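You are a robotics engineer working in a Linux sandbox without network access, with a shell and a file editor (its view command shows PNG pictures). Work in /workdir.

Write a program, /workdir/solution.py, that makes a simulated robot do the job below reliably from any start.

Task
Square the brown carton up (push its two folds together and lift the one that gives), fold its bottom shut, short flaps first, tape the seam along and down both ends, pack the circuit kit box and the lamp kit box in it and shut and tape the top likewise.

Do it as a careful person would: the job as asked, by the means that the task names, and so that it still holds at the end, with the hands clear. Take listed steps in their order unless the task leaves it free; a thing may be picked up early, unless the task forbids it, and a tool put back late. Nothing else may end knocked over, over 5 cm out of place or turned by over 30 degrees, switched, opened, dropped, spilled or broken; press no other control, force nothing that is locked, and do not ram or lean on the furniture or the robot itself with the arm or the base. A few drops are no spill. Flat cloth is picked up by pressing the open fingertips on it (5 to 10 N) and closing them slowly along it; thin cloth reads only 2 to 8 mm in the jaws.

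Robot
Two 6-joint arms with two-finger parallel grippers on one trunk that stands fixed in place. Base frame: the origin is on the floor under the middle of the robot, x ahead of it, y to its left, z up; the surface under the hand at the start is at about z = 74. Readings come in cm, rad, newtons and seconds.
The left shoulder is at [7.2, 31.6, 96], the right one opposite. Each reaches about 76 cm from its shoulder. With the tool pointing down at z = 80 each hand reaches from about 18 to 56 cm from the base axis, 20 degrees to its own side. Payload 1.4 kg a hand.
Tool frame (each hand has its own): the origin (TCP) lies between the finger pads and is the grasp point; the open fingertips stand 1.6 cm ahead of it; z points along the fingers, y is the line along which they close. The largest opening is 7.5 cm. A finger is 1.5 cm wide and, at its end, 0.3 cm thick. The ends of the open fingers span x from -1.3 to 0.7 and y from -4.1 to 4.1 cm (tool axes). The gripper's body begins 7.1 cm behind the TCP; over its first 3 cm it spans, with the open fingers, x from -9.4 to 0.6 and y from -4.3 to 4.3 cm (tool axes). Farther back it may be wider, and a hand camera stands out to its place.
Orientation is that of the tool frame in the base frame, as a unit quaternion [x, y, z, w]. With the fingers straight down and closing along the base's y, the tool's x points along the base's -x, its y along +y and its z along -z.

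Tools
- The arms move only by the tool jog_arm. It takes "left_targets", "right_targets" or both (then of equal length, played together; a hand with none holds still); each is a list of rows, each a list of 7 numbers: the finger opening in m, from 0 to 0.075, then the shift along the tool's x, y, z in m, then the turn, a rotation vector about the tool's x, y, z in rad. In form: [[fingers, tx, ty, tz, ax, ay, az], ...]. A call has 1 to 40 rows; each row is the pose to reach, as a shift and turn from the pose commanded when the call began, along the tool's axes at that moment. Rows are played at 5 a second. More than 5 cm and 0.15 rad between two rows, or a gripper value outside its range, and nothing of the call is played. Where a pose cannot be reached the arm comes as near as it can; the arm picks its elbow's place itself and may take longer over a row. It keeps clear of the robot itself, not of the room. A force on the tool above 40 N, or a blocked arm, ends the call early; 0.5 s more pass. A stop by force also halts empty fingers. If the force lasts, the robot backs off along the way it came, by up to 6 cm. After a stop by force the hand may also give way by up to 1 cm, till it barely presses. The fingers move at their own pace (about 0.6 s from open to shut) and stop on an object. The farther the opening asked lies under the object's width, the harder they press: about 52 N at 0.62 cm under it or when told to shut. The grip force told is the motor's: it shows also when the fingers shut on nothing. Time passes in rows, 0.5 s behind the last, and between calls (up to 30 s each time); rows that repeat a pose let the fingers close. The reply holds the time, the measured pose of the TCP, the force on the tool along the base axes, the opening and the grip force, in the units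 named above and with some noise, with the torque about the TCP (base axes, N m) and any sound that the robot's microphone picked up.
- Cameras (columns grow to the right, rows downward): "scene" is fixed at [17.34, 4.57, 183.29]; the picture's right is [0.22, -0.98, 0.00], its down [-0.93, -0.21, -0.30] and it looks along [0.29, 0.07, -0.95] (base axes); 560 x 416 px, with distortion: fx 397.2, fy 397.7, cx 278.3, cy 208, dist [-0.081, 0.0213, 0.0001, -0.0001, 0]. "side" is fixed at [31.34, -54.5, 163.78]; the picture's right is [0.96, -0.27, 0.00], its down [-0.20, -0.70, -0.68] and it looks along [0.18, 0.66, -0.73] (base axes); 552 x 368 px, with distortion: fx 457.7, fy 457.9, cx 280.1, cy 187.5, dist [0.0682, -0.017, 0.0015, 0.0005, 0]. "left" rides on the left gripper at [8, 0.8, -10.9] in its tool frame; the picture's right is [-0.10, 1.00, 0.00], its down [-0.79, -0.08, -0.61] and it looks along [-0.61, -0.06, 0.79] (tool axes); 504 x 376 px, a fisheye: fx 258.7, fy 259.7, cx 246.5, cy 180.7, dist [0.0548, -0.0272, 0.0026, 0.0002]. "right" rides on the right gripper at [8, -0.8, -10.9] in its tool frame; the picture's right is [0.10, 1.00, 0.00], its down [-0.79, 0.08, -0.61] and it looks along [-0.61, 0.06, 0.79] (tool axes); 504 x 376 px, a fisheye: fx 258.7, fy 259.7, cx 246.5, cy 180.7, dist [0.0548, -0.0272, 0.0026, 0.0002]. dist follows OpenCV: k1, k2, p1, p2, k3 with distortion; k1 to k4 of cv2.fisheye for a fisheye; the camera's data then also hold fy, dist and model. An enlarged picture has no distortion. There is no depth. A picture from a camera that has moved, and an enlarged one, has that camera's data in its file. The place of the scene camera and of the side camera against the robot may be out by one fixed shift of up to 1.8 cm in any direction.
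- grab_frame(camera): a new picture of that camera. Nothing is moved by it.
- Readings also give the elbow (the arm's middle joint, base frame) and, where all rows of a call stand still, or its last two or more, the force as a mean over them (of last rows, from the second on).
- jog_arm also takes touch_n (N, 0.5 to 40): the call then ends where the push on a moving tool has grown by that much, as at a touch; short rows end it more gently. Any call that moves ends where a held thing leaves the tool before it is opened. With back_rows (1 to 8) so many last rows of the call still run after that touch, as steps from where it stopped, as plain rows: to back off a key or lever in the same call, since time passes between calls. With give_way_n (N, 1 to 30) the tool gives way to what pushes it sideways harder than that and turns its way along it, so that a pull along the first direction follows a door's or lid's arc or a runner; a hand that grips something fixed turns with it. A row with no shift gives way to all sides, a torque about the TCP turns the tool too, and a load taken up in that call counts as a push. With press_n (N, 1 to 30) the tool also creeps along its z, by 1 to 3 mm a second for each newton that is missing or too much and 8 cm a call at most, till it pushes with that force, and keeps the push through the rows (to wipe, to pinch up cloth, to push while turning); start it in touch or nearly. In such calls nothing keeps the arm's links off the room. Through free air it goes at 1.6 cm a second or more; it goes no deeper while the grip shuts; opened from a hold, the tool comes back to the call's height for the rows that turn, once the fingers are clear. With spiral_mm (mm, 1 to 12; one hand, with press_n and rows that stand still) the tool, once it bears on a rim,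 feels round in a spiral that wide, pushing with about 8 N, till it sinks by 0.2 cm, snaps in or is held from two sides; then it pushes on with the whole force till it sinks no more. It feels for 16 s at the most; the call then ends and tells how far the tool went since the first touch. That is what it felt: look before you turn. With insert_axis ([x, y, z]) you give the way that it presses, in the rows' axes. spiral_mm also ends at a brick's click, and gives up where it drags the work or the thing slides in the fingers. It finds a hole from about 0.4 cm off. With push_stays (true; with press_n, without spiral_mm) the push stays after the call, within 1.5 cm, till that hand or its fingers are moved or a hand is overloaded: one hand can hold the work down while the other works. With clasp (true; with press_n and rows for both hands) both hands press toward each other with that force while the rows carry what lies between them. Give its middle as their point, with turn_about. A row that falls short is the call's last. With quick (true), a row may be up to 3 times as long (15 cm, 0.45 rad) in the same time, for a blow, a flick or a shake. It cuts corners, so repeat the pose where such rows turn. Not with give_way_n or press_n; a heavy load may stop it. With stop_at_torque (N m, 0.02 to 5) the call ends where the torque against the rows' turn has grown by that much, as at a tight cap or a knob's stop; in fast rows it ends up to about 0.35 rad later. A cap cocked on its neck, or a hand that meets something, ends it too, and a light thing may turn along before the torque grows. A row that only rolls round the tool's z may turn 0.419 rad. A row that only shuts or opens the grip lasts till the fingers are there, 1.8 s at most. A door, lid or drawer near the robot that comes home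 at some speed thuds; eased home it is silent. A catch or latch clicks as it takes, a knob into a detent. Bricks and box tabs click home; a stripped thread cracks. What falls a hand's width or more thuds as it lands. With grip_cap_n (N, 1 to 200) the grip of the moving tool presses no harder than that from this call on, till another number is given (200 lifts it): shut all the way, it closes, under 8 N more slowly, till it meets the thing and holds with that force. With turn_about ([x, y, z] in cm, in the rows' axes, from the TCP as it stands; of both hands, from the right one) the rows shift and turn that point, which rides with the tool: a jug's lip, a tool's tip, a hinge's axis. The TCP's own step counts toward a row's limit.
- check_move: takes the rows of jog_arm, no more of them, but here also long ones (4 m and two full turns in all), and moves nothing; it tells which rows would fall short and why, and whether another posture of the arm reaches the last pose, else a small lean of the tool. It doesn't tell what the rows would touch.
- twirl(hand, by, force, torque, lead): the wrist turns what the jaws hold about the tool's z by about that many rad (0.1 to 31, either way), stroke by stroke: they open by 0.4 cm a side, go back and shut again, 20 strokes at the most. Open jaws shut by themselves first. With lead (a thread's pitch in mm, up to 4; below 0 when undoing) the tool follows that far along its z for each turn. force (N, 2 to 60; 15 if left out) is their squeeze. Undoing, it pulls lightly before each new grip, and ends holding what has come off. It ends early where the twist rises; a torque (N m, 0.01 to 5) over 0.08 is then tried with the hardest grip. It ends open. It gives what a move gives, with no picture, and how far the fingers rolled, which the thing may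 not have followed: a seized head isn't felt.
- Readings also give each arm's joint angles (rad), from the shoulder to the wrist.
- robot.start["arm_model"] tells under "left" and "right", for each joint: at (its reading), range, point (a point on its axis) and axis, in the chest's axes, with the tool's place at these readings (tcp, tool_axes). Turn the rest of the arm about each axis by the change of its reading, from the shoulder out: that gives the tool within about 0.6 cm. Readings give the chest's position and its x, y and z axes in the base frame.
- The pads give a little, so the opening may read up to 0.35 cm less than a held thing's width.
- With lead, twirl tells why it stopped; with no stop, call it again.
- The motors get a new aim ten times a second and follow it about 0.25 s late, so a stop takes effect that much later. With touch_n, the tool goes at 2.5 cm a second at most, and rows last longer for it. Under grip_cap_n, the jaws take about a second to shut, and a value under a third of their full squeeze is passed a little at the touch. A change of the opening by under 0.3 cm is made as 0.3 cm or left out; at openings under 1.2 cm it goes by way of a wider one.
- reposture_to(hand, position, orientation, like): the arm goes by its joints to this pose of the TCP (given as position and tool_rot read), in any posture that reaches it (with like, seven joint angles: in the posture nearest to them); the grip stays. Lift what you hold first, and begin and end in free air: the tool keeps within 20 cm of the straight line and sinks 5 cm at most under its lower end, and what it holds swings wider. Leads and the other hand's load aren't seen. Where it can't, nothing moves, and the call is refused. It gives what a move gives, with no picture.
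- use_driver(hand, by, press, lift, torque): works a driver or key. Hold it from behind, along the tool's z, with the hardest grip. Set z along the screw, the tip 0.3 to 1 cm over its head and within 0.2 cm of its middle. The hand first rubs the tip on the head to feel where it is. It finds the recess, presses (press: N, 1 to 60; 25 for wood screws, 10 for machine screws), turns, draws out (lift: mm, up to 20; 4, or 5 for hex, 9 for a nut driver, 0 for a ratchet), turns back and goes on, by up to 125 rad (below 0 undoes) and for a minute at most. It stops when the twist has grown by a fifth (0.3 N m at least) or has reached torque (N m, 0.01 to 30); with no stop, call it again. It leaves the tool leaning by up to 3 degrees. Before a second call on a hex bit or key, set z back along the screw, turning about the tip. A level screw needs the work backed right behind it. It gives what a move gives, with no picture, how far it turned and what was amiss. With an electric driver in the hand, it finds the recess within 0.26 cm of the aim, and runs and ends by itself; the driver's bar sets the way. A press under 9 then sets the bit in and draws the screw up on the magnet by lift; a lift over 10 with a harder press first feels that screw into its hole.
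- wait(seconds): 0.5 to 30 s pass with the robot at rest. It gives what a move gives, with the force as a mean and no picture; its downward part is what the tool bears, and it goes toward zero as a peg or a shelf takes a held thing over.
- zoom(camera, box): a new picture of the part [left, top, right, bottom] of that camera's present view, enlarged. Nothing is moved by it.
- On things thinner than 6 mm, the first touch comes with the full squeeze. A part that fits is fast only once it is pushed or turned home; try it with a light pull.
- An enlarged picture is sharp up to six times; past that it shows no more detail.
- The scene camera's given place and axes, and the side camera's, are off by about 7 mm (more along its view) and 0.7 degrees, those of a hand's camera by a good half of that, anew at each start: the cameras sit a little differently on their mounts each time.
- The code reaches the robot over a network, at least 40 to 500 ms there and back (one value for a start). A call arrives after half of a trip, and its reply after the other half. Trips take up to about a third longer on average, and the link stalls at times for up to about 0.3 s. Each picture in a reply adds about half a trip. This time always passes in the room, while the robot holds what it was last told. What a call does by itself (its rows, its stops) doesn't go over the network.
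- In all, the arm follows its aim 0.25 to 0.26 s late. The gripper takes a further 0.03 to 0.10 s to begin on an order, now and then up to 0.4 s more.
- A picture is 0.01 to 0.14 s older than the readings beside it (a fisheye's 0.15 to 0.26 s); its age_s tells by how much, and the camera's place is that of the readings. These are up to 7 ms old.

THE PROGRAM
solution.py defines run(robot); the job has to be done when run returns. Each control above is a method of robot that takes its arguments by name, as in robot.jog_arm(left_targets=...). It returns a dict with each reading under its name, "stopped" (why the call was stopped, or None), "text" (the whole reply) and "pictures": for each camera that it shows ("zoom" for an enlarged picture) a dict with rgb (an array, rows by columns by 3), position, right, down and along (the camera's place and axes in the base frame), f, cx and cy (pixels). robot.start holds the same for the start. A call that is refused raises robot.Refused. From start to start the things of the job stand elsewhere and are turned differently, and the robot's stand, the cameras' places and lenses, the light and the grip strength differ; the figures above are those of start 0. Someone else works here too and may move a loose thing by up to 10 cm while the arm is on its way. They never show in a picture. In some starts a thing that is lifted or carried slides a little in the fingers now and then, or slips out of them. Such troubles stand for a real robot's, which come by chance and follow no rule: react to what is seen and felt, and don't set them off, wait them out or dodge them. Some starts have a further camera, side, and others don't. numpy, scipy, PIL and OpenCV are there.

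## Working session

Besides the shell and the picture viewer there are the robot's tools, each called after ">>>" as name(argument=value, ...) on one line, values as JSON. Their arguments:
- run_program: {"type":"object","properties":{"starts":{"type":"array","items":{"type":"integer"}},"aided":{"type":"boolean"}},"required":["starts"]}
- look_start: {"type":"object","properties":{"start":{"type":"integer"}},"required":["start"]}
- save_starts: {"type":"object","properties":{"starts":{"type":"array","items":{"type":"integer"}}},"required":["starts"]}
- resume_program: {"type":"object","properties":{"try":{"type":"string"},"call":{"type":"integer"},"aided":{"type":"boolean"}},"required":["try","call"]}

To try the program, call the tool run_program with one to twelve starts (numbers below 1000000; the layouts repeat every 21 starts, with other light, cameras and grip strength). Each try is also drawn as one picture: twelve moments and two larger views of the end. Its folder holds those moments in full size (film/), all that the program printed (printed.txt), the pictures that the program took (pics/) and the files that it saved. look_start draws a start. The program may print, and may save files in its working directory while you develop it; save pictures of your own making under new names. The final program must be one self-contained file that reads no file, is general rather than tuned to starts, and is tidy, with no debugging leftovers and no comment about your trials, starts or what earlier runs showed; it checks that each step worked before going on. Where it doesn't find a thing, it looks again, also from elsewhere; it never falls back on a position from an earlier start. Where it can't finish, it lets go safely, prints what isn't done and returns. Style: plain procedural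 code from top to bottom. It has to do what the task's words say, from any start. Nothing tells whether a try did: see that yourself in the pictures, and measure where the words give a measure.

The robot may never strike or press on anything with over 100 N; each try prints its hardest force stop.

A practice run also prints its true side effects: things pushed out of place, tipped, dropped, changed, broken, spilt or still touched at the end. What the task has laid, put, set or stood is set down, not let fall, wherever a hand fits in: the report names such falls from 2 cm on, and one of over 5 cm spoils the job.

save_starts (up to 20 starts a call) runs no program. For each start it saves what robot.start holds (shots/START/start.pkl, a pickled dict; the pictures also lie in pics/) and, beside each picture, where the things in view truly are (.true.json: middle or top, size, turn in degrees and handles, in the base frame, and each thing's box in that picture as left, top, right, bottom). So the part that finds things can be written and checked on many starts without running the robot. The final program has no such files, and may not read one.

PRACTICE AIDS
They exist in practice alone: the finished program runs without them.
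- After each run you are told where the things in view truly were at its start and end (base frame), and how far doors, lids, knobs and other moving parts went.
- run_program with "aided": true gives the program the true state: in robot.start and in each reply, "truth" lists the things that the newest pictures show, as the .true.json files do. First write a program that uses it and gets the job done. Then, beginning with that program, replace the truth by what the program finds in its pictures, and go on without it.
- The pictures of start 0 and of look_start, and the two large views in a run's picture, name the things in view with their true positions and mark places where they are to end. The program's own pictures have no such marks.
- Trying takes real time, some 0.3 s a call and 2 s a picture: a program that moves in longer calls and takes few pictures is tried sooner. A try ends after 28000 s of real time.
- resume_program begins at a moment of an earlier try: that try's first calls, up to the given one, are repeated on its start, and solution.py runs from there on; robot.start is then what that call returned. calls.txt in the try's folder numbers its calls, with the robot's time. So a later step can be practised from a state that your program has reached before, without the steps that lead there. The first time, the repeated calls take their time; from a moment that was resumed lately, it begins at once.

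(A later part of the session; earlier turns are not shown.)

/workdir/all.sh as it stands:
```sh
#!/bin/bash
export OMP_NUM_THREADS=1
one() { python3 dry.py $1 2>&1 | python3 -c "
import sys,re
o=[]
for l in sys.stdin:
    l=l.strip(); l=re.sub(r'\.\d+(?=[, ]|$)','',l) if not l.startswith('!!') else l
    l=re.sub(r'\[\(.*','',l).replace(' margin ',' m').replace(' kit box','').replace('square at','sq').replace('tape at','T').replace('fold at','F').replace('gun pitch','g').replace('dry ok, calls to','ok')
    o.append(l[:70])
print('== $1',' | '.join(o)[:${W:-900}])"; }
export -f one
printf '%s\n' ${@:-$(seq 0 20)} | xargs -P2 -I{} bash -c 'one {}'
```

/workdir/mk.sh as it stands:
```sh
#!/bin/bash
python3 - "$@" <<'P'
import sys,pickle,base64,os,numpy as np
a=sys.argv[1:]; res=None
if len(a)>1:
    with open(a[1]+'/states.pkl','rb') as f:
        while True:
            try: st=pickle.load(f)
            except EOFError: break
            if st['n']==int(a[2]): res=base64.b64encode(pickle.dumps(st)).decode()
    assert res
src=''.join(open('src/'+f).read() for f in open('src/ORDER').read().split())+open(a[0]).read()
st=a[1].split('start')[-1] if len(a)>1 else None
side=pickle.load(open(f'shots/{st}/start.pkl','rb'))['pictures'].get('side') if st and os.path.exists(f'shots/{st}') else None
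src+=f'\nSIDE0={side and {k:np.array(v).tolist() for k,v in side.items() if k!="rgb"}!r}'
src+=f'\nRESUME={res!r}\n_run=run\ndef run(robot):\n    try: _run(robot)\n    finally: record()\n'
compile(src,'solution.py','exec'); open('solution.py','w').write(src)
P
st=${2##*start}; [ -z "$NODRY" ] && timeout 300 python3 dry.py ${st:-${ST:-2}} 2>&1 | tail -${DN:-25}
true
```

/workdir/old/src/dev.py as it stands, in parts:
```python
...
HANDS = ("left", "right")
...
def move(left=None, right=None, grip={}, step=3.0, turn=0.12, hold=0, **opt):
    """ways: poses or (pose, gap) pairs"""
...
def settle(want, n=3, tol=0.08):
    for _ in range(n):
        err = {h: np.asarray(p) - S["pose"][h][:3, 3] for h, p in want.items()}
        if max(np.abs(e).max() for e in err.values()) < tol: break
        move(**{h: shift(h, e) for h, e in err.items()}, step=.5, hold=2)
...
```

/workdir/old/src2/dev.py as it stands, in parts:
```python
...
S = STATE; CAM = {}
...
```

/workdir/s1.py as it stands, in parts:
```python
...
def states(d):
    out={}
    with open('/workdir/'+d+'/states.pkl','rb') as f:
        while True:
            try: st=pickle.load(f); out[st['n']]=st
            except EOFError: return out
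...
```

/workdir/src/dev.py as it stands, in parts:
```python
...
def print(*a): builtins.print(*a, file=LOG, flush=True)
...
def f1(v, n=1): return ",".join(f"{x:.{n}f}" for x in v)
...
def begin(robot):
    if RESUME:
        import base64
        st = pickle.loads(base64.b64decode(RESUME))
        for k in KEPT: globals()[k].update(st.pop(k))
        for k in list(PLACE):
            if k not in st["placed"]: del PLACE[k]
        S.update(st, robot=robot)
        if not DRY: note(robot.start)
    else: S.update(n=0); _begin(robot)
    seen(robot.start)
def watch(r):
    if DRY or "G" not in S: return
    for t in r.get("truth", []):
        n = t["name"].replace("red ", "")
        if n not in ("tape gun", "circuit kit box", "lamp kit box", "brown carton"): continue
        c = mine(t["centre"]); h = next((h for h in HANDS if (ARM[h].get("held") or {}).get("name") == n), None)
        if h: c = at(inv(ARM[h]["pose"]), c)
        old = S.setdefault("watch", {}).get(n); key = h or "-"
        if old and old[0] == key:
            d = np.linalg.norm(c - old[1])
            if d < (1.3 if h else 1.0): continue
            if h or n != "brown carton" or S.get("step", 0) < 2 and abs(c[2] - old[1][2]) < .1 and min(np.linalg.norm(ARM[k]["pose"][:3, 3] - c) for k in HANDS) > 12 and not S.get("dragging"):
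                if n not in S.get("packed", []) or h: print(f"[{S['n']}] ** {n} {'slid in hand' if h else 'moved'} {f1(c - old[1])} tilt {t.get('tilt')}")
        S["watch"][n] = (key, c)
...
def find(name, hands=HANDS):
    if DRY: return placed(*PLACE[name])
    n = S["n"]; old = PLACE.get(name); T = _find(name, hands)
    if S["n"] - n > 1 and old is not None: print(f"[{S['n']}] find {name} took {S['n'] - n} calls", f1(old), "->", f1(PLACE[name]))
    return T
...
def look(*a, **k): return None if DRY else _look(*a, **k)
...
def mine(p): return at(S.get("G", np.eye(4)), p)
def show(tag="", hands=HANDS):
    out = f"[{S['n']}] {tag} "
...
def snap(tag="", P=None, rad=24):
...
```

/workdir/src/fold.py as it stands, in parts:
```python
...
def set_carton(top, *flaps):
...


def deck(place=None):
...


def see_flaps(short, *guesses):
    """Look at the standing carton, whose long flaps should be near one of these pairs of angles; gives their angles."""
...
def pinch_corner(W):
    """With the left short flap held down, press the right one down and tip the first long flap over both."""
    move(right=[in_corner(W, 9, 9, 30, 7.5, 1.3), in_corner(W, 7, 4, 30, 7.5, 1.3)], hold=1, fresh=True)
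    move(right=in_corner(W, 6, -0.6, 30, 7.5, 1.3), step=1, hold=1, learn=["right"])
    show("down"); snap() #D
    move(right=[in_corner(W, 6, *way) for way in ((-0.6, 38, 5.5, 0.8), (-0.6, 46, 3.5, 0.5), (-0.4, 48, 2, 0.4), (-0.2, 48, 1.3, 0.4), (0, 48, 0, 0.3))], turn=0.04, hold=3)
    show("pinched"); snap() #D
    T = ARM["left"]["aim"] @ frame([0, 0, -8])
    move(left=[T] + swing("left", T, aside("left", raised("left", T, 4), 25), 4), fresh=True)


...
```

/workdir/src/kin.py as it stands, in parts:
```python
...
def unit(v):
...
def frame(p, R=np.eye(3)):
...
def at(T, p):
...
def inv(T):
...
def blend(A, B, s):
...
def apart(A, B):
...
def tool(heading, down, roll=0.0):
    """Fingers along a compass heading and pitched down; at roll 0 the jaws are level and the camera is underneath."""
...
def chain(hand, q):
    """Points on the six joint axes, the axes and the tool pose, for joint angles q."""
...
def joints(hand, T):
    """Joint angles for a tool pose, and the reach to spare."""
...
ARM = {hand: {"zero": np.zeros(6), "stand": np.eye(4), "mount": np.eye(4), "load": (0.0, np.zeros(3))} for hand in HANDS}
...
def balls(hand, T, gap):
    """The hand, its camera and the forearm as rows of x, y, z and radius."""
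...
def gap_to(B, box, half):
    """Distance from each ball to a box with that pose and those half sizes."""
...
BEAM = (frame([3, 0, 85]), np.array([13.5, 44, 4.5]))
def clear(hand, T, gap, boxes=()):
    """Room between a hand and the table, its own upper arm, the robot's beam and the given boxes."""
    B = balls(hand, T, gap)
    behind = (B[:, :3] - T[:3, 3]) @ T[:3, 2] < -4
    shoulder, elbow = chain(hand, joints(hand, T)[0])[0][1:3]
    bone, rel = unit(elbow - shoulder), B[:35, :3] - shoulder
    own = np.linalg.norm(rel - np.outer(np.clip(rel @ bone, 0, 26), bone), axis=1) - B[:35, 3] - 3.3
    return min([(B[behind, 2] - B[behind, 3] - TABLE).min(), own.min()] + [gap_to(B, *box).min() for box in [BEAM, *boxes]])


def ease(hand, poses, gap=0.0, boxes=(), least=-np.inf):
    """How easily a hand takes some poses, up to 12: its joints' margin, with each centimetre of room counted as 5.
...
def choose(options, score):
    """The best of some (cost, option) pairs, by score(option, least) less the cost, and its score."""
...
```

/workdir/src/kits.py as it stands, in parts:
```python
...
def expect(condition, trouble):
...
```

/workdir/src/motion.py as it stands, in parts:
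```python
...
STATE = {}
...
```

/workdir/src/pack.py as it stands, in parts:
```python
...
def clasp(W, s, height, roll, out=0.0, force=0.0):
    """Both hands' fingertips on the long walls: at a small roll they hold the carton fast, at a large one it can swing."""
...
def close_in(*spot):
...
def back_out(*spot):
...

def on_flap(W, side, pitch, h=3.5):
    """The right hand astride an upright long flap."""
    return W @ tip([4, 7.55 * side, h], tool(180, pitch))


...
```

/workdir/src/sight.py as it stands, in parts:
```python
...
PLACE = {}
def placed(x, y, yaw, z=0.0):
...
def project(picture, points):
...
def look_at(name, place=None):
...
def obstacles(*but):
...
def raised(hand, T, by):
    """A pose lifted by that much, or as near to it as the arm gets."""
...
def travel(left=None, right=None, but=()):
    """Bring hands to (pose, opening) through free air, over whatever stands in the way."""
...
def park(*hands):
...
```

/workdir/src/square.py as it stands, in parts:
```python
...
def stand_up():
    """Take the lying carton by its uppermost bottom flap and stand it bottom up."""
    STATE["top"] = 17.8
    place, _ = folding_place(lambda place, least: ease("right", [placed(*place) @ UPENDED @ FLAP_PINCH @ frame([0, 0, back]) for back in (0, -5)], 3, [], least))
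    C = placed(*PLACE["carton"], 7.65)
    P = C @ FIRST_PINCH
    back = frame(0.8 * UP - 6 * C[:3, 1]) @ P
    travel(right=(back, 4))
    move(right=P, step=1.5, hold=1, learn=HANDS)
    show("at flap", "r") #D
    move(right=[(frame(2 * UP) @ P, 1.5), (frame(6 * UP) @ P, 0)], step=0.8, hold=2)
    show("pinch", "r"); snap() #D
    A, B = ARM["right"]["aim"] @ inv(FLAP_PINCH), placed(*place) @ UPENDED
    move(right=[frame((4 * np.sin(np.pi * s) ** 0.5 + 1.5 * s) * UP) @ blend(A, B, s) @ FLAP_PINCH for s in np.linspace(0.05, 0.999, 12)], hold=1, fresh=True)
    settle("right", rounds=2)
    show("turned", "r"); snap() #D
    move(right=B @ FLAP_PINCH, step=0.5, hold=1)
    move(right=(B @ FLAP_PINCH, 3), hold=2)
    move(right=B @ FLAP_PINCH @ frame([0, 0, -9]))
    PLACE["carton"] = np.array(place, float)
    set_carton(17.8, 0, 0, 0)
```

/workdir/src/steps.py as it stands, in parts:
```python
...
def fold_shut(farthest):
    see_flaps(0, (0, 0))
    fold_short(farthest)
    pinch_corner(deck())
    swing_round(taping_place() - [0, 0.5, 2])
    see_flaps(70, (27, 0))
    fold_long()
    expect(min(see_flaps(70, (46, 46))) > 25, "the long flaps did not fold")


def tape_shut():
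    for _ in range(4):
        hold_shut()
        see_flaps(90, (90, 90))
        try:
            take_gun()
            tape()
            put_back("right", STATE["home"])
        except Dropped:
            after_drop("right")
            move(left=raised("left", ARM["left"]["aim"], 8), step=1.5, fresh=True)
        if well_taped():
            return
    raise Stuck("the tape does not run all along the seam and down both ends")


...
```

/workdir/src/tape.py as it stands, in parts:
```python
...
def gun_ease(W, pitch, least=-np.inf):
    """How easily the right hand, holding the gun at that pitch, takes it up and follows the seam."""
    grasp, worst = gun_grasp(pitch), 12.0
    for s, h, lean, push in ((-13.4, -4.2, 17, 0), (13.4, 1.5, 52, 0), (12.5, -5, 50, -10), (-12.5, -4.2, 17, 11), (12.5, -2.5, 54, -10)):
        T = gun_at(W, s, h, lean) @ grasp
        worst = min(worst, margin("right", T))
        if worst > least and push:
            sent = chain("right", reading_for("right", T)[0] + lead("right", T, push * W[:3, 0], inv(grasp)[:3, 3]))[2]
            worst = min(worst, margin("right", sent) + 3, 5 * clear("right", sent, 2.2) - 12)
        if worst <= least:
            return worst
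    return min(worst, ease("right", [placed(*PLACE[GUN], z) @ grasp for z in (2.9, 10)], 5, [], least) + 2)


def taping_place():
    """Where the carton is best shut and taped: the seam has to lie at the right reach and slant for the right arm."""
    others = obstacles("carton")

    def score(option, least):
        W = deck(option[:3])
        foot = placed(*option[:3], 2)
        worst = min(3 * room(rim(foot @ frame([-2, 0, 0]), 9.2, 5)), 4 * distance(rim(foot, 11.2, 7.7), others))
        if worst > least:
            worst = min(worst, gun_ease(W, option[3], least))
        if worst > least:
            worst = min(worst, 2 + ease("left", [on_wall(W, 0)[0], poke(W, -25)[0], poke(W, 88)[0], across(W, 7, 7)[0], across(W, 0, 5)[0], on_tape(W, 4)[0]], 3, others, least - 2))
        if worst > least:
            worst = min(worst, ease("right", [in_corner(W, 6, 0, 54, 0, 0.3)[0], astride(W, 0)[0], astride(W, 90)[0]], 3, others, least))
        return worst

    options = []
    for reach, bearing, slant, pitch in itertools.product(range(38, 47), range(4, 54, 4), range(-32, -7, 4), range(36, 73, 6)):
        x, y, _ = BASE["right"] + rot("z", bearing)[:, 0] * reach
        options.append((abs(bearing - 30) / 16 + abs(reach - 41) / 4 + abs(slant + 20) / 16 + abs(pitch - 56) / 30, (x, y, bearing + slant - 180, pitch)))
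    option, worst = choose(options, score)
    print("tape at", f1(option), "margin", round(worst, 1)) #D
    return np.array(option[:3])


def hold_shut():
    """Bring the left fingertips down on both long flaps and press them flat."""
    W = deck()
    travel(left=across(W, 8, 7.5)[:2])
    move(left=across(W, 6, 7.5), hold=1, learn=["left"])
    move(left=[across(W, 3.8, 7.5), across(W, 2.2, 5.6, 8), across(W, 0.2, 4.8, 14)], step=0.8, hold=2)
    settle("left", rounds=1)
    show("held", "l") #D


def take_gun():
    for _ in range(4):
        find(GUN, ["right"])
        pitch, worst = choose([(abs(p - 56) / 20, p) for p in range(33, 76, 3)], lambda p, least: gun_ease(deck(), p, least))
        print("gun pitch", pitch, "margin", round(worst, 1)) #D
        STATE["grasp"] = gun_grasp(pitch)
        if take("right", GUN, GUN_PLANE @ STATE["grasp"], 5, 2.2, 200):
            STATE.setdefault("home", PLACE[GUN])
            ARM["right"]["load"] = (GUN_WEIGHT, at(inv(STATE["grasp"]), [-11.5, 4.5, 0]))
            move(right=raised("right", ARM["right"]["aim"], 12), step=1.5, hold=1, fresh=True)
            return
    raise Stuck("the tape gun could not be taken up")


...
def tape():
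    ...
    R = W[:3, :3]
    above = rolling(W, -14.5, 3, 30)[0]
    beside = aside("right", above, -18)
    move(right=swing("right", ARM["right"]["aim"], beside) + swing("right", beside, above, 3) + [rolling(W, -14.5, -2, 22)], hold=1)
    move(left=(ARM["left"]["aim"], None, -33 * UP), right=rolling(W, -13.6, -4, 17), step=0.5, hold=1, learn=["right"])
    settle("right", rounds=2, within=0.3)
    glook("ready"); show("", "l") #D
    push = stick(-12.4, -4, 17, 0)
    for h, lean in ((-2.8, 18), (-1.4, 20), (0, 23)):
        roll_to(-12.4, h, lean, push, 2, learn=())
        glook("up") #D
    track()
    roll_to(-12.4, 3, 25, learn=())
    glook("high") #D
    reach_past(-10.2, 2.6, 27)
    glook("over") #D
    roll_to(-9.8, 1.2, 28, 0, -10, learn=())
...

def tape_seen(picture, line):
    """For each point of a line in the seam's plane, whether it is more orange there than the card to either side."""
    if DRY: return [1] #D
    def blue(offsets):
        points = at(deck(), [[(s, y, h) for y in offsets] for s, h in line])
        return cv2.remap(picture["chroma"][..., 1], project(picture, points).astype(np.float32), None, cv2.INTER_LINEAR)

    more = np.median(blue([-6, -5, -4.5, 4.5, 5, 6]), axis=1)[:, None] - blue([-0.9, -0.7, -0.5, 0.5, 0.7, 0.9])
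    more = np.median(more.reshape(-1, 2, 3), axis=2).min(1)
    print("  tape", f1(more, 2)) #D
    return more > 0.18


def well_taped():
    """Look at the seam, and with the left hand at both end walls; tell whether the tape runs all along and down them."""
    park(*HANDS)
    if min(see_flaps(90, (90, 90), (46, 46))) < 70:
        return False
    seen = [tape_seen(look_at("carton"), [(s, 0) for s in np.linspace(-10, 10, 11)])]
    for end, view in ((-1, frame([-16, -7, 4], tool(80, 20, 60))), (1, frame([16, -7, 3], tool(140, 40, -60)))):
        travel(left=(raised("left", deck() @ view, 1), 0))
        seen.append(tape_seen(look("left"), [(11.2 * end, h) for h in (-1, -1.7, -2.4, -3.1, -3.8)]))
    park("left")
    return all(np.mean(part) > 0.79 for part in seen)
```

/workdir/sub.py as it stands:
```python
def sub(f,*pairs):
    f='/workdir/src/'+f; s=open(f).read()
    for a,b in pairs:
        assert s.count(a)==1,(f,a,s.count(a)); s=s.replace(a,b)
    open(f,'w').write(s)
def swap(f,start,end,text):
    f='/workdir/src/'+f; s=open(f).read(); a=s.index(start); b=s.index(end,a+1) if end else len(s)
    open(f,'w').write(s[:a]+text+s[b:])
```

```bash
cd /workdir && cat > t2.py <<'E'
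from sub import *
sub('dev.py',('''    if DRY or "G" not in S: return
''','''    if DRY: return
'''),('''        c = mine(t["centre"]); h =''','''        c = np.array(t["centre"]); h ='''),('''at(inv(ARM[h]["pose"]), c)
''','''at(inv(ARM[h]["pose"]), mine(c))
'''),
('''            if h or n != "brown carton" or S.get("step", 0) < 2 and abs(c[2] - old[1][2]) < .1 and min(np.linalg.norm(ARM[k]["pose"][:3, 3] - c) for k in HANDS) > 12 and not S.get("dragging"):''',
'''            if h or n != "brown carton" or min(np.linalg.norm(ARM[k]["pose"][:3, 3] - c) for k in HANDS) > 28 and d > 2:'''),
('''    seen(robot.start)
''','''    seen(robot.start); watch(robot.start)
'''))
sub('tape.py',
('''((-2.8, 18), (-1.4, 20), (0, 23))''','''((-2.8, 18), (-1.6, 20), (-0.4, 23))'''),
('''def hold_shut():''','''def gun_pitch():
    """The best pitch at which to hold the gun, and its ease."""
    return choose([(abs(pitch - 56) / 20, pitch) for pitch in range(33, 76, 3)], lambda pitch, least: gun_ease(deck(), pitch, least))


def hold_shut():'''),
('''        pitch, worst = choose([(abs(p - 56) / 20, p) for p in range(33, 76, 3)], lambda p, least: gun_ease(deck(), p, least))
''','''        pitch, worst = gun_pitch()
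'''),
('''    return np.array(option[:3])
''','''    return np.array(option[:3]), worst
'''))
swap('tape.py','def tape_seen(picture, line):',None,'''def tape_seen(picture, line):
    """For each point of a line in the seam's plane, whether it is more orange there than the card to either side."""
    if DRY: return [1] #D

    def colours(offsets):
        points = at(deck(), [[(s, y, h) for y in offsets] for s, h in line])
        return cv2.remap(picture["chroma"], project(picture, points).astype(np.float32), None, cv2.INTER_LINEAR)

    card = np.median(colours(np.r_[-6:-4.4:0.25, 4.5:6.1:0.25]), axis=1)
    more = np.array([np.mean(colours(side * np.linspace(0.4, 1, 7)), axis=1) - card for side in (-1, 1)])
    print("  tape r", f1(more[..., 0].min(0), 2), "b", f1((-more[..., 1]).min(0), 2)) #D
    return ((more[..., 0] > 0.045) | (more[..., 1] < -0.18)).all(0)


def well_taped():
    """Look at the seam, and with the left hand at both end walls; tell whether the tape runs all along and down them."""
    park(*HANDS)
    see_flaps(90, (90, 90), (46, 46))
    if np.mean(tape_seen(look_at("carton"), [(s, 0) for s in np.linspace(-10, 10, 11)])) < 0.8:
        return False
    set_carton(STATE["top"], 90, 90, 90)
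    seen = []
    for end, view in ((-1, frame([-16, -7, 4], tool(80, 20, 60))), (1, frame([16, -7, 3], tool(140, 40, -60)))):
        travel(left=(raised("left", deck() @ view, 1), 0))
        seen.append(tape_seen(look("left"), [(11.2 * end, h) for h in (-1, -1.7, -2.4, -3.1, -3.8)]))
    park("left")
    return all(np.mean(part) > 0.79 for part in seen)
''')
sub('pack.py',('''def on_flap(W,''','''def line_up():
    """Slide the carton back to a good place for taping, if it has drifted from there."""
    now = gun_pitch()[1]
    if now > 4:
        return
    place, best = taping_place()
    A, B, spot = placed(*PLACE["carton"]), placed(*place), (0, STATE["top"] - 4, 35)
    reach = min(ease(hand, [clasp(W, *spot, 4)[hand][0] for W in (A, B)], 0, obstacles("carton")) for hand in HANDS)
    print("line up", f1(PLACE["carton"]), "margin", round(now), round(reach)) #D
    if best > now + 2 and reach > 0:
        close_in(A, *spot)
        for s in np.linspace(0, 1, 3 + int(np.dot(apart(A, B), [1, 15]) / 4))[1:]:
            move(**clasp(blend(A, B, s), *spot, 0, 12), step=0.6, hold=1)
        settle(*HANDS, rounds=2)
        back_out(B, *spot)
        PLACE["carton"] = place
        park(*HANDS)
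        see_flaps(90, (90, 90), (46, 46))


def on_flap(W,'''))
sub('steps.py',('taping_place() - [0, 0.5, 2]','taping_place()[0] - [0, 0.5, 2]'),
('''    for _ in range(4):
        hold_shut()''','''    for _ in range(4):
        line_up()
        hold_shut()'''),
('''    pinch_corner(deck())
''','''    pinch_corner(deck())
    expect(0.12 < ARM["right"]["gap"] < 0.8 or DRY, "the short flaps did not fold")
'''))
sub('square.py',('''    show("pinch", "r"); snap() #D
''','''    show("pinch", "r"); snap() #D
    expect(0.12 < ARM["right"]["gap"] < 0.8 or DRY, "the flap was not caught")
'''))
E
python3 t2.py; grep -h "\] pinch " runs/08[34]*/log.txt | awk '{print $NF}' | sort | uniq -c;  grep -h "\] pinched " runs/08[34]*/log.txt | awk '{print $NF}' | sort | uniq -c; NODRY=1 ./mk.sh none.py; time W=420 ./all.sh
```

```text
      1 g0.2
     10 g0.3
      1 g0.0
     10 g0.3
      4 g0.4
      1 g0.5
      1 g1.0
== 0 sq 45,1,-85 -> 48,2,-86 m12 | drag ((-14, 9, 0), (14, -9, 0)) m12 | F 43,6,-95 m12 | T 44,-9,-176,66 m8 | g 57 m10 | F 44,0,-95 m12 | slide (-1, 60) m12 | pack lamp left 68 m12  | pack circuit left 68 m-21  | shift circuit left 64,25,-12 -> 57,24,-6 m18 h 2 p 55 | pack circuit left 68 m12  | F 44,0,-95 m12 | T 44,-9,-168,48 m6 | g 57 m6 | ok 260
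== 1 sq 53,-16,-59 -> 54,-14,-72 m10 | shift circuit left 51,13,169 -> 39,33,185 m15 h 8 p 85 | drag ((-14, -9, 0), (14, 9, 0)) m12 | F 44,-6,-95 m12 | T 42,-10,-176,54 m12 | g 57 m10 | F 40,-4,-95 m12 | slide (-1, 60) m12 | pack circuit left 78 m12  | pack lamp left 78 m12  | F 40,-4,-95 m12 | T 44,-9,-168,48 m6 | g 57 m6 | ok 261
== 2 sq 46,-2,-104 -> 44,-2,-114 m12 | drag ((-14, -3, 0), (14, 3, 0)) m12 | F 47,4,-114 m12 | !! [41] left m0.3 clear 15.6 [ -7.  42.  47.  87. -44.  86.] | T 42,-10,-176,54 m12 | g 57 m10 | F 38,-6,-95 m12 | slide (-1, 60) m12 | pack circuit left 78 m12  | pack lamp left 78 m12  | F 38,-6,-95 m12 | T 44,-9,-168,48 m6 | g 57 m6 | ok 250
== 3 sq 47,2,-90 -> 47,2,-90 m9 | shift lamp left 50,35,173 -> 51,39,166 m17 h 2 p 85 | shift circuit left 49,28,2 -> 48,51,1 m15 h 8 p 85 | F 42,8,-95 m12 | T 42,-10,-176,54 m12 | g 57 m10 | F 40,-4,-95 m12 | slide (-1, 60) m12 | pack circuit left 78 m12  | pack lamp left 78 m12  | F 40,-4,-95 m12 | T 44,-9,-168,48 m6 | g 57 m6 | ok 263
== 4 sq 47,-7,-116 -> 48,-8,-114 m10 | shift circuit left 52,20,-151 -> 39,21,-170 m18 h 2 p 85 | drag ((-14, 3, 0), (14, -3, 0)) m12 | F 44,-2,-95 m12 | T 42,-10,-176,54 m12 | g 57 m10 | F 38,-6,-95 m12 | slide (-1, 60) m12 | pack circuit left 78 m12  | pack lamp left 68 m12  | F 38,-6,-95 m12 | T 44,-9,-168,48 m6 | g 57 m6 | ok 262
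== 5 sq 47,-7,-100 -> 46,-6,-100 m10 | shift circuit left 50,19,28 -> 42,30,25 m18 h 2 p 85 | drag ((-14, -3, 0), (14, 3, 0)) m12 | F 47,1,-100 m8 | T 42,-10,-176,54 m12 | g 57 m10 | F 38,-6,-95 m12 | slide (-1, 60) m12 | pack circuit left 78 m12  | pack lamp left 68 m-5  | shift lamp left 59,35,144 -> 57,36,136 m18 h 2 p 55 | pack lamp left 68 m12  | F 38,-6,-95 m12 | T 44,-9,-168,48 m6 | g 57 m6 | ok 270
== 6 sq 52,7,-90 -> 48,2,-86 m12 | drag ((-8, 9, 0), (14, -9, 0)) m12 | F 43,6,-95 m12 | T 44,-6,-176,60 m8 | g 63 m6 | F 44,0,-95 m12 | slide (-1, 60) m12 | pack circuit left 68 m12  | pack lamp left 78 m12  | F 44,0,-95 m12 | T 44,-9,-168,48 m6 | g 57 m6 | ok 251
== 7 sq 52,-3,-90 -> 52,-3,-90 m10 | shift circuit left 60,20,-3 -> 63,21,-9 m16 h 2 p 35 | F 44,2,-95 m12 | T 45,-15,-184,60 m10 | g 51 m11 | F 44,0,-95 m12 | slide (-1, 60) m12 | pack lamp left 78 m12  | pack circuit left 68 m-16  | shift circuit left 63,21,-9 -> 57,21,-10 m18 h 2 p 55 | pack circuit left 68 m12  | F 44,0,-95 m12 | T 44,-9,-168,48 m6 | g 57 m6 | ok 263
== 8 sq 54,12,-24 -> 46,6,-79 m8 | shift circuit left 43,34,-5 -> 54,33,-21 m15 h 2 p 85 | drag ((-14, 3, 0), (8, -9, 0)) m12 | F 40,12,-95 m12 | T 40,-5,-168,54 m9 | g 54 m11 | F 40,-4,-95 m12 | slide (-1, 60) m12 | pack circuit left 78 m12  | pack lamp left 78 m12  | F 40,-4,-95 m12 | T 42,-7,-164,48 m6 | g 57 m6 | ok 265
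== 10 sq 50,-4,-82 -> 50,-4,-82 m12 | F 44,2,-95 m12 | T 44,-16,-184,54 m12 | g 57 m10 | F 44,0,-95 m12 | slide (-1, 60) m12 | pack lamp left 78 m12  | pack circuit left 68 m-20  | shift circuit left 64,23,174 -> 57,24,173 m18 h 2 p 55 | pack circuit left 68 m12  | F 44,0,-95 m12 | T 44,-9,-168,48 m6 | g 57 m6 | ok 253
== 9 sq 42,-8,-90 -> 42,8,-100 m12 | shift lamp left 42,35,-128 -> 36,42,-133 m18 h 2 p 85 | drag ((-8, -9, -20), (8, 9, 0)) m12 | !! [34] right m-5.1 clear 4.5 [ 55.  74.  14.  67. -16.  64.] | !! [35] right m-2.3 clear 4.9 [ 54.  73.  16.  66. -16.  64.] | F 41,2,-95 m12 | !! [38] right m13.1 clear -0.2 [-41.  -0. 102.  75.   3. -41.] | !! [39] right m35.3 clear 0.3 [ 72.  36. 123. -53. -34. -66.] | T 42,-10,-176,54 m12
== 11 sq 53,0,-87 -> 48,0,-100 m11 | drag ((-14, 9, 0), (8, -9, 0)) m12 | F 43,6,-95 m12 | T 40,-8,-172,54 m12 | g 57 m10 | F 38,-6,-95 m12 | slide (-1, 60) m12 | pack circuit left 78 m12  | pack lamp left 78 m12  | F 38,-6,-95 m12 | T 44,-9,-168,48 m6 | g 57 m6 | ok 253
== 12 sq 48,2,-106 -> 46,2,-100 m9 | shift circuit left 46,26,0 -> 60,36,56 m16 h 2 p 35 | drag ((-14, 9, 0), (14, -9, 0)) m12 | F 43,6,-95 m12 | T 40,-8,-172,54 m12 | g 57 m10 | F 38,-6,-95 m12 | slide (-1, 60) m12 | pack lamp left 78 m12  | pack circuit left 68 m-5  | shift circuit left 60,36,56 -> 57,36,56 m18 h 2 p 55 | pack circuit left 68 m12  | F 38,-6,-95 m12 | T 44,-9,-168,48 m6 | g 57 m6 | ok 271
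== 13 sq 47,-3,-90 -> 47,-3,-90 m10 | shift circuit left 49,23,2 -> 60,21,-9 m14 h 2 p 85 | F 44,2,-95 m12 | T 42,-10,-176,54 m12 | g 57 m10 | F 38,-6,-95 m12 | slide (-1, 60) m12 | pack lamp left 78 m12  | pack circuit left 68 m-5  | shift circuit left 60,21,-9 -> 57,21,-10 m18 h 2 p 55 | pack circuit left 68 m12  | F 38,-6,-95 m12 | T 44,-9,-168,48 m6 | g 57 m6 | ok 264
== 14 sq 49,-23,-114 -> 44,-16,-114 m12 | drag ((-14, 3, 0), (8, -3, 0)) m12 | F 47,-9,-114 m10 | T 42,-16,-184,66 m10 | g 63 m9 | F 38,-10,-125 m2 | slide (-1, 60) m12 | pack circuit right 68 m-68  | shift circuit left 65,0,-42 -> 51,-6,-38 m18 h 2 p 45 | pack circuit right 68 m11  | pack lamp right 68 m-148  | shift lamp left 78,13,-180 -> 51,-3,-166 m16 h 2 p 35 | pack lamp right 68 m9  | F 44,-22,-95 m12 | slide (-1, 6
== 15 sq 48,1,-94 -> 48,1,-94 m9 | shift circuit left 54,28,2 -> 60,36,31 m17 h 2 p 70 | F 44,2,-95 m12 | T 44,-12,-180,54 m9 | g 51 m11 | F 44,0,-95 m12 | slide (-1, 60) m12 | pack lamp left 78 m12  | pack circuit left 68 m-5  | shift circuit left 60,36,31 -> 57,36,31 m18 h 2 p 55 | pack circuit left 68 m12  | F 44,0,-95 m12 | T 44,-9,-168,48 m6 | g 57 m6 | ok 263
== 17 sq 48,-9,-110 -> 48,-9,-110 m8 | shift circuit left 51,17,-10 -> 45,21,37 m18 h 2 p 85 | F 44,-2,-95 m12 | T 44,-16,-184,54 m10 | g 57 m10 | F 44,0,-95 m12 | slide (-1, 60) m12 | pack circuit left 78 m12  | pack lamp left 68 m-7  | shift lamp left 61,29,146 -> 57,30,155 m18 h 2 p 55 | pack lamp left 68 m12  | F 44,0,-95 m12 | T 44,-9,-168,48 m6 | g 57 m6 | ok 263
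== 16 sq 44,-23,-117 -> 52,-20,-107 m9 | drag ((-14, -9, 0), (8, 9, 0)) m12 | F 46,-18,-105 m6 | !! [33] right m-4.4 clear 18.1 [-11.  40.  44.  92.  45. -85.] | !! [34] right m-1.0 clear 16.1 [-11.  43.  38.  89.  45. -85.] | T 46,-18,-188,54 m4 | g 51 m11 | !! [87] left m-5.1 clear 14.7 [-39.  70.  14.  51. -22. -69.] | !! [107] left m-5.1 clear 14.7 [-39.  70.  14.  51. -22. -69.] | F 43,-8,-125 m-5 | slide (-1, 60) m12
== 18 sq 43,11,-123 -> 42,0,-121 m8 | drag ((-8, -9, 0), (8, 9, 0)) m12 | F 45,6,-121 m10 | !! [45] left m-16.8 clear 15.5 [ -5.  53.  27. 104. -44.  98.] | !! row too long 46 left 5.7 0.21 | T 37,-3,-164,54 m12 | g 57 m10 | F 38,-4,-95 m12 | slide (-1, 60) m12 | pack circuit left 78 m12  | pack lamp left 78 m12  | F 38,-4,-95 m12 | T 40,-4,-160,48 m6 | g 57 m6 | !! [218] left m38.4 clear 0.2 [-65.  25. 104.  22.  49. -54.
== 19 sq 49,-8,-91 -> 50,-6,-86 m10 | shift circuit left 52,17,-11 -> 60,21,15 m17 h 2 p 70 | drag ((-14, -3, 0), (14, 3, 0)) m12 | F 44,2,-95 m12 | T 42,-10,-176,54 m12 | g 57 m10 | F 40,-4,-95 m12 | slide (-1, 60) m12 | pack lamp left 78 m12  | pack circuit left 68 m-5  | shift circuit left 60,21,15 -> 57,21,15 m18 h 2 p 55 | pack circuit left 68 m12  | F 40,-4,-95 m12 | T 44,-9,-168,48 m6 | g 57 m6 | ok 270
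== 20 sq 50,1,-98 -> 48,2,-86 m12 | drag ((-14, -3, 0), (14, 3, 0)) m12 | F 43,6,-95 m12 | T 44,-9,-176,66 m8 | g 57 m10 | F 42,-2,-95 m12 | slide (-1, 60) m12 | pack lamp left 78 m12  | pack circuit left 68 m4  | F 42,-2,-95 m12 | T 44,-9,-168,48 m6 | g 57 m6 | ok 252
real	2m23.017s
user	4m38.595s
sys	0m3.172s
```

```bash
cd /workdir && cat > t1.py <<'E'
exec(open('/workdir/s1.py').read())
def both(T,g=2.2):
    B=balls('right',T,g); sh,el=chain('right',joints('right',T)[0])[0][1:3]; bone,rel=unit(el-sh),B[:35,:3]-sh
    own=np.linalg.norm(rel-np.outer(np.clip(rel@bone,0,26),bone),axis=1)-B[:35,3]
    return round(own.min(),1),int(own.argmin()),round(gap_to(B,*BEAM).min(),1),int(gap_to(B,*BEAM).argmin())
T=frame([17.6,-18.93,94.46],Rotation.from_quat([0.387,0.769,0.508,0.031]).as_matrix()); print(both(T))
for d in ('083_start0','083_start2','083_start3','084_start9','084_start11','084_start13','084_start6'):
    st=states('runs/'+d); L=[(both(s['ARM']['right']['sent']),n) for n,s in st.items() if (s['ARM']['right'].get('held') or {}).get('name')=='tape gun']
    print(d,'own',min(L),'beam',min(L,key=lambda l:l[0][2]))
E
python3 t1.py
```

```text
(np.float64(4.8), 30, np.float64(2.8), 20)Traceback (most recent call last):
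  File "/workdir/t1.py", line 8, in <module>
    st=states('runs/'+d); L=[(both(s['ARM']['right']['sent']),n) for n,s in st.items() if (s['ARM']['right'].get('held') or {}).get('name')=='tape gun']
                                                                                          ^^^^^^^^^^^^^^^^^^^^^^^^^^^^^^^^^^^^^^^^^
AttributeError: 'tuple' object has no attribute 'get'
```

```bash
cd /workdir && sed -i "s/if (s\['ARM'\]\['right'\].get('held') or {}).get('name')=='tape gun'/if s['ARM']['right']['load'][0]>4/" t1.py && python3 t1.py | sed 's/np.float64//g'
```

```text
((4.8), 30, (2.8), 20)
083_start0 own (((6.4), 34, (4.4), 20), 441) beam (((6.4), 34, (4.4), 20), 441)
083_start2 own (((5.4), 30, (3.4), 20), 331) beam (((5.4), 30, (3.4), 20), 331)
083_start3 own (((4.4), 34, (4.6), 20), 350) beam (((4.4), 34, (4.6), 20), 350)
084_start9 own (((4.8), 34, (4.6), 20), 345) beam (((4.8), 34, (4.6), 20), 345)
084_start11 own (((5.6), 34, (3.7), 20), 404) beam (((5.6), 34, (3.7), 20), 404)
084_start13 own (((2.4), 30, (0.8), 1), 341) beam (((3.9), 30, (-1.5), 4), 346)
084_start6 own (((5.4), 34, (8.5), 23), 243) beam (((5.5), 34, (7.9), 23), 242)
```

```bash
cd /workdir && cat > t2.py <<'E'
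from sub import *
sub('kin.py',('- B[:35, 3] - 3.3','- B[:35, 3] - 4'))
sub('tape.py',('5 * clear("right", sent, 2.2) - 12)','5 * clear("right", sent, 2.2, [(BEAM[0], BEAM[1] + 2)]) - 1)'))
E
python3 t2.py; NODRY=1 ./mk.sh none.py; W=1500 ./all.sh 2 9 14 16 18 8 | sed 's/| \(pack\|shift\|slide\|drag\)[^|]*//g'
```

```text
== 2 sq 46,-2,-104 -> 44,-2,-114 m12 | F 47,4,-114 m12 | !! [41] left m0.3 clear 15.6 [ -7.  42.  47.  87. -44.  86.] | T 42,-10,-176,54 m12 | g 57 m10 | F 38,-6,-95 m12 | F 38,-6,-95 m12 | T 44,-12,-172,54 m7 | g 57 m6 | ok 250
== 9 sq 42,-8,-90 -> 42,8,-100 m12 | !! [34] right m-5.1 clear 4.5 [ 55.  74.  14.  67. -16.  64.] | !! [35] right m-2.3 clear 4.9 [ 54.  73.  16.  66. -16.  64.] | F 41,2,-95 m12 | !! [38] right m13.1 clear -0.2 [-41.  -0. 102.  75.   3. -41.] | !! [39] right m35.3 clear 0.3 [ 72.  36. 123. -53. -34. -66.] | T 42,-10,-176,54 m12 | g 57 m10 | F 38,-6,-95 m12 | F 38,-6,-95 m12 | T 46,-18,-180,54 m8 | g 60 m7 | ok 263
== 14 sq 49,-23,-114 -> 44,-16,-114 m12 | F 47,-9,-114 m10 | T 42,-16,-184,66 m10 | g 63 m9 | F 38,-10,-125 m2 | F 44,-22,-95 m12 | T 43,-10,-168,54 m5 | g 54 m5 | ok 278
== 16 sq 44,-23,-117 -> 52,-20,-107 m9 | F 46,-18,-105 m6 | !! [33] right m-4.4 clear 17.4 [-11.  40.  44.  92.  45. -85.] | !! [34] right m-1.0 clear 16.1 [-11.  43.  38.  89.  45. -85.] | T 46,-18,-188,54 m4 | g 51 m11 | !! [87] left m-5.1 clear 14.7 [-39.  70.  14.  51. -22. -69.] | !! [107] left m-5.1 clear 14.7 [-39.  70.  14.  51. -22. -69.] | F 43,-8,-125 m-5 | F 49,-20,-95 m12 | T 47,-21,-184,54 m7 | g 60 m7 | ok 279
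== 18 sq 43,11,-123 -> 42,0,-121 m8 | F 45,6,-121 m10 | !! [45] left m-16.8 clear 14.8 [ -5.  53.  27. 104. -44.  98.] | !! row too long 46 left 5.7 0.21 | T 37,-3,-164,54 m12 | g 57 m10 | F 38,-4,-95 m12 | F 38,-4,-95 m12 | T 39,-5,-160,48 m7 | g 51 m5 | !! [218] left m37.1 clear -1.0 [-68.  -3. 125.  32.  51. -58.] | !! [229] right m7.8 clear 0.0 [ -9. -53. 167.  50.  67.  47.] | !! [230] right m7.5 clear 0.2 [ -7. -53. 167.  46.  67.  51.] | !! [235] right m5.5 clear 0.2 [ -6. -51. 169.  41.  66.  53.] | ok 254
== 8 sq 54,12,-24 -> 46,6,-79 m8 | F 40,12,-95 m12 | T 40,-5,-168,54 m9 | g 54 m11 | F 40,-4,-95 m12 | F 40,-4,-95 m12 | T 40,-8,-164,48 m7 | g 51 m5 | !! [240] right m7.8 clear 0.1 [-13. -53. 167.  50.  67.  47.] | !! [241] right m7.5 clear 0.2 [-11. -53. 167.  46.  67.  51.] | !! [246] right m5.5 clear 0.2 [-10. -51. 169.  41.  66.  53.] | ok 265
```

```bash
cd /workdir && cat > t2.py <<'E'
from sub import *
sub('tape.py',('''(13.4, 1.5, 52, 0), (12.5, -5, 50, -10), (-12.5, -4.2, 17, 11), (12.5, -2.5, 54, -10)):''','''(13.4, 1.5, 52, 0), (13, -2.5, 54, 0), (12.5, -5, 50, -10), (-12.5, -4.2, 17, 11)):'''),
('''        if worst > least and push:''','''        if worst > least:'''),('[(BEAM[0], BEAM[1] + 2)]) - 1)','[(BEAM[0], BEAM[1] + 2)]) + 1)'))
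sub('fold.py',('''    T = ARM["left"]["aim"] @ frame([0, 0, -8])
''','''    T = raised("left", ARM["left"]["aim"] @ frame([0, 0, -8]), 0.5)
'''))
E
python3 t2.py; NODRY=1 ./mk.sh none.py; W=1500 ./all.sh 2 9 14 16 18 8 | sed 's/| \(pack\|shift\|slide\|drag\)[^|]*//g'
```

```text
== 2 sq 46,-2,-104 -> 44,-2,-114 m12 | F 47,4,-114 m12 | T 40,-11,-176,60 m12 | g 63 m9 | F 38,-6,-95 m12 | F 38,-6,-95 m12 | T 41,-7,-164,48 m6 | g 51 m4 | ok 250
== 9 sq 42,-8,-90 -> 42,8,-100 m12 | !! [34] right m-5.1 clear 4.5 [ 55.  74.  14.  67. -16.  64.] | !! [35] right m-2.3 clear 4.9 [ 54.  73.  16.  66. -16.  64.] | F 41,2,-95 m12 | !! [38] right m13.1 clear -0.2 [-41.  -0. 102.  75.   3. -41.] | !! [39] right m35.3 clear 0.3 [ 72.  36. 123. -53. -34. -66.] | T 40,-11,-176,60 m12 | g 63 m9 | F 38,-6,-95 m12 | F 38,-6,-95 m12 | T 41,-7,-164,48 m6 | g 51 m4 | ok 263
== 14 sq 49,-23,-114 -> 44,-16,-114 m12 | F 47,-9,-114 m10 | T 42,-16,-184,66 m10 | g 63 m9 | F 38,-10,-125 m2 | F 44,-22,-95 m12 | T 44,-9,-168,54 m5 | g 63 m6 | ok 278
== 16 sq 44,-23,-117 -> 52,-20,-107 m9 | F 46,-18,-105 m6 | !! [33] right m-4.4 clear 17.4 [-11.  40.  44.  92.  45. -85.] | !! [34] right m-1.0 clear 16.1 [-11.  43.  38.  89.  45. -85.] | T 46,-18,-188,54 m4 | g 54 m11 | !! [87] left m-5.1 clear 14.7 [-39.  70.  14.  51. -22. -69.] | !! [107] left m-5.1 clear 14.7 [-39.  70.  14.  51. -22. -69.] | F 43,-8,-125 m-5 | F 49,-20,-95 m12 | T 47,-18,-180,48 m6 | g 60 m7 | ok 279
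== 18 sq 43,11,-123 -> 42,0,-121 m8 | F 45,6,-121 m10 | T 37,-3,-164,54 m11 | g 60 m9 | F 38,-4,-95 m12 | F 38,-4,-95 m12 | T 40,-5,-160,48 m6 | g 51 m4 | !! [218] left m37.7 clear -0.3 [-66.  25. 103.  24.  50. -56.] | ok 254
== 8 sq 54,12,-24 -> 46,6,-79 m8 | F 40,12,-95 m12 | T 40,-5,-168,54 m9 | g 54 m10 | F 40,-4,-95 m12 | F 40,-4,-95 m12 | T 41,-7,-164,48 m6 | g 51 m4 | ok 265
```

```bash
cd /workdir && sed -i 's/    if now > 4:/    if now > 2.5:/' src/pack.py && ./mk.sh none.py | tail -3
```

```text
tape at 41.6,-7.7,-164.0,48.0 margin 6.1
gun pitch 51 margin 4.3
dry ok, calls to 250
```

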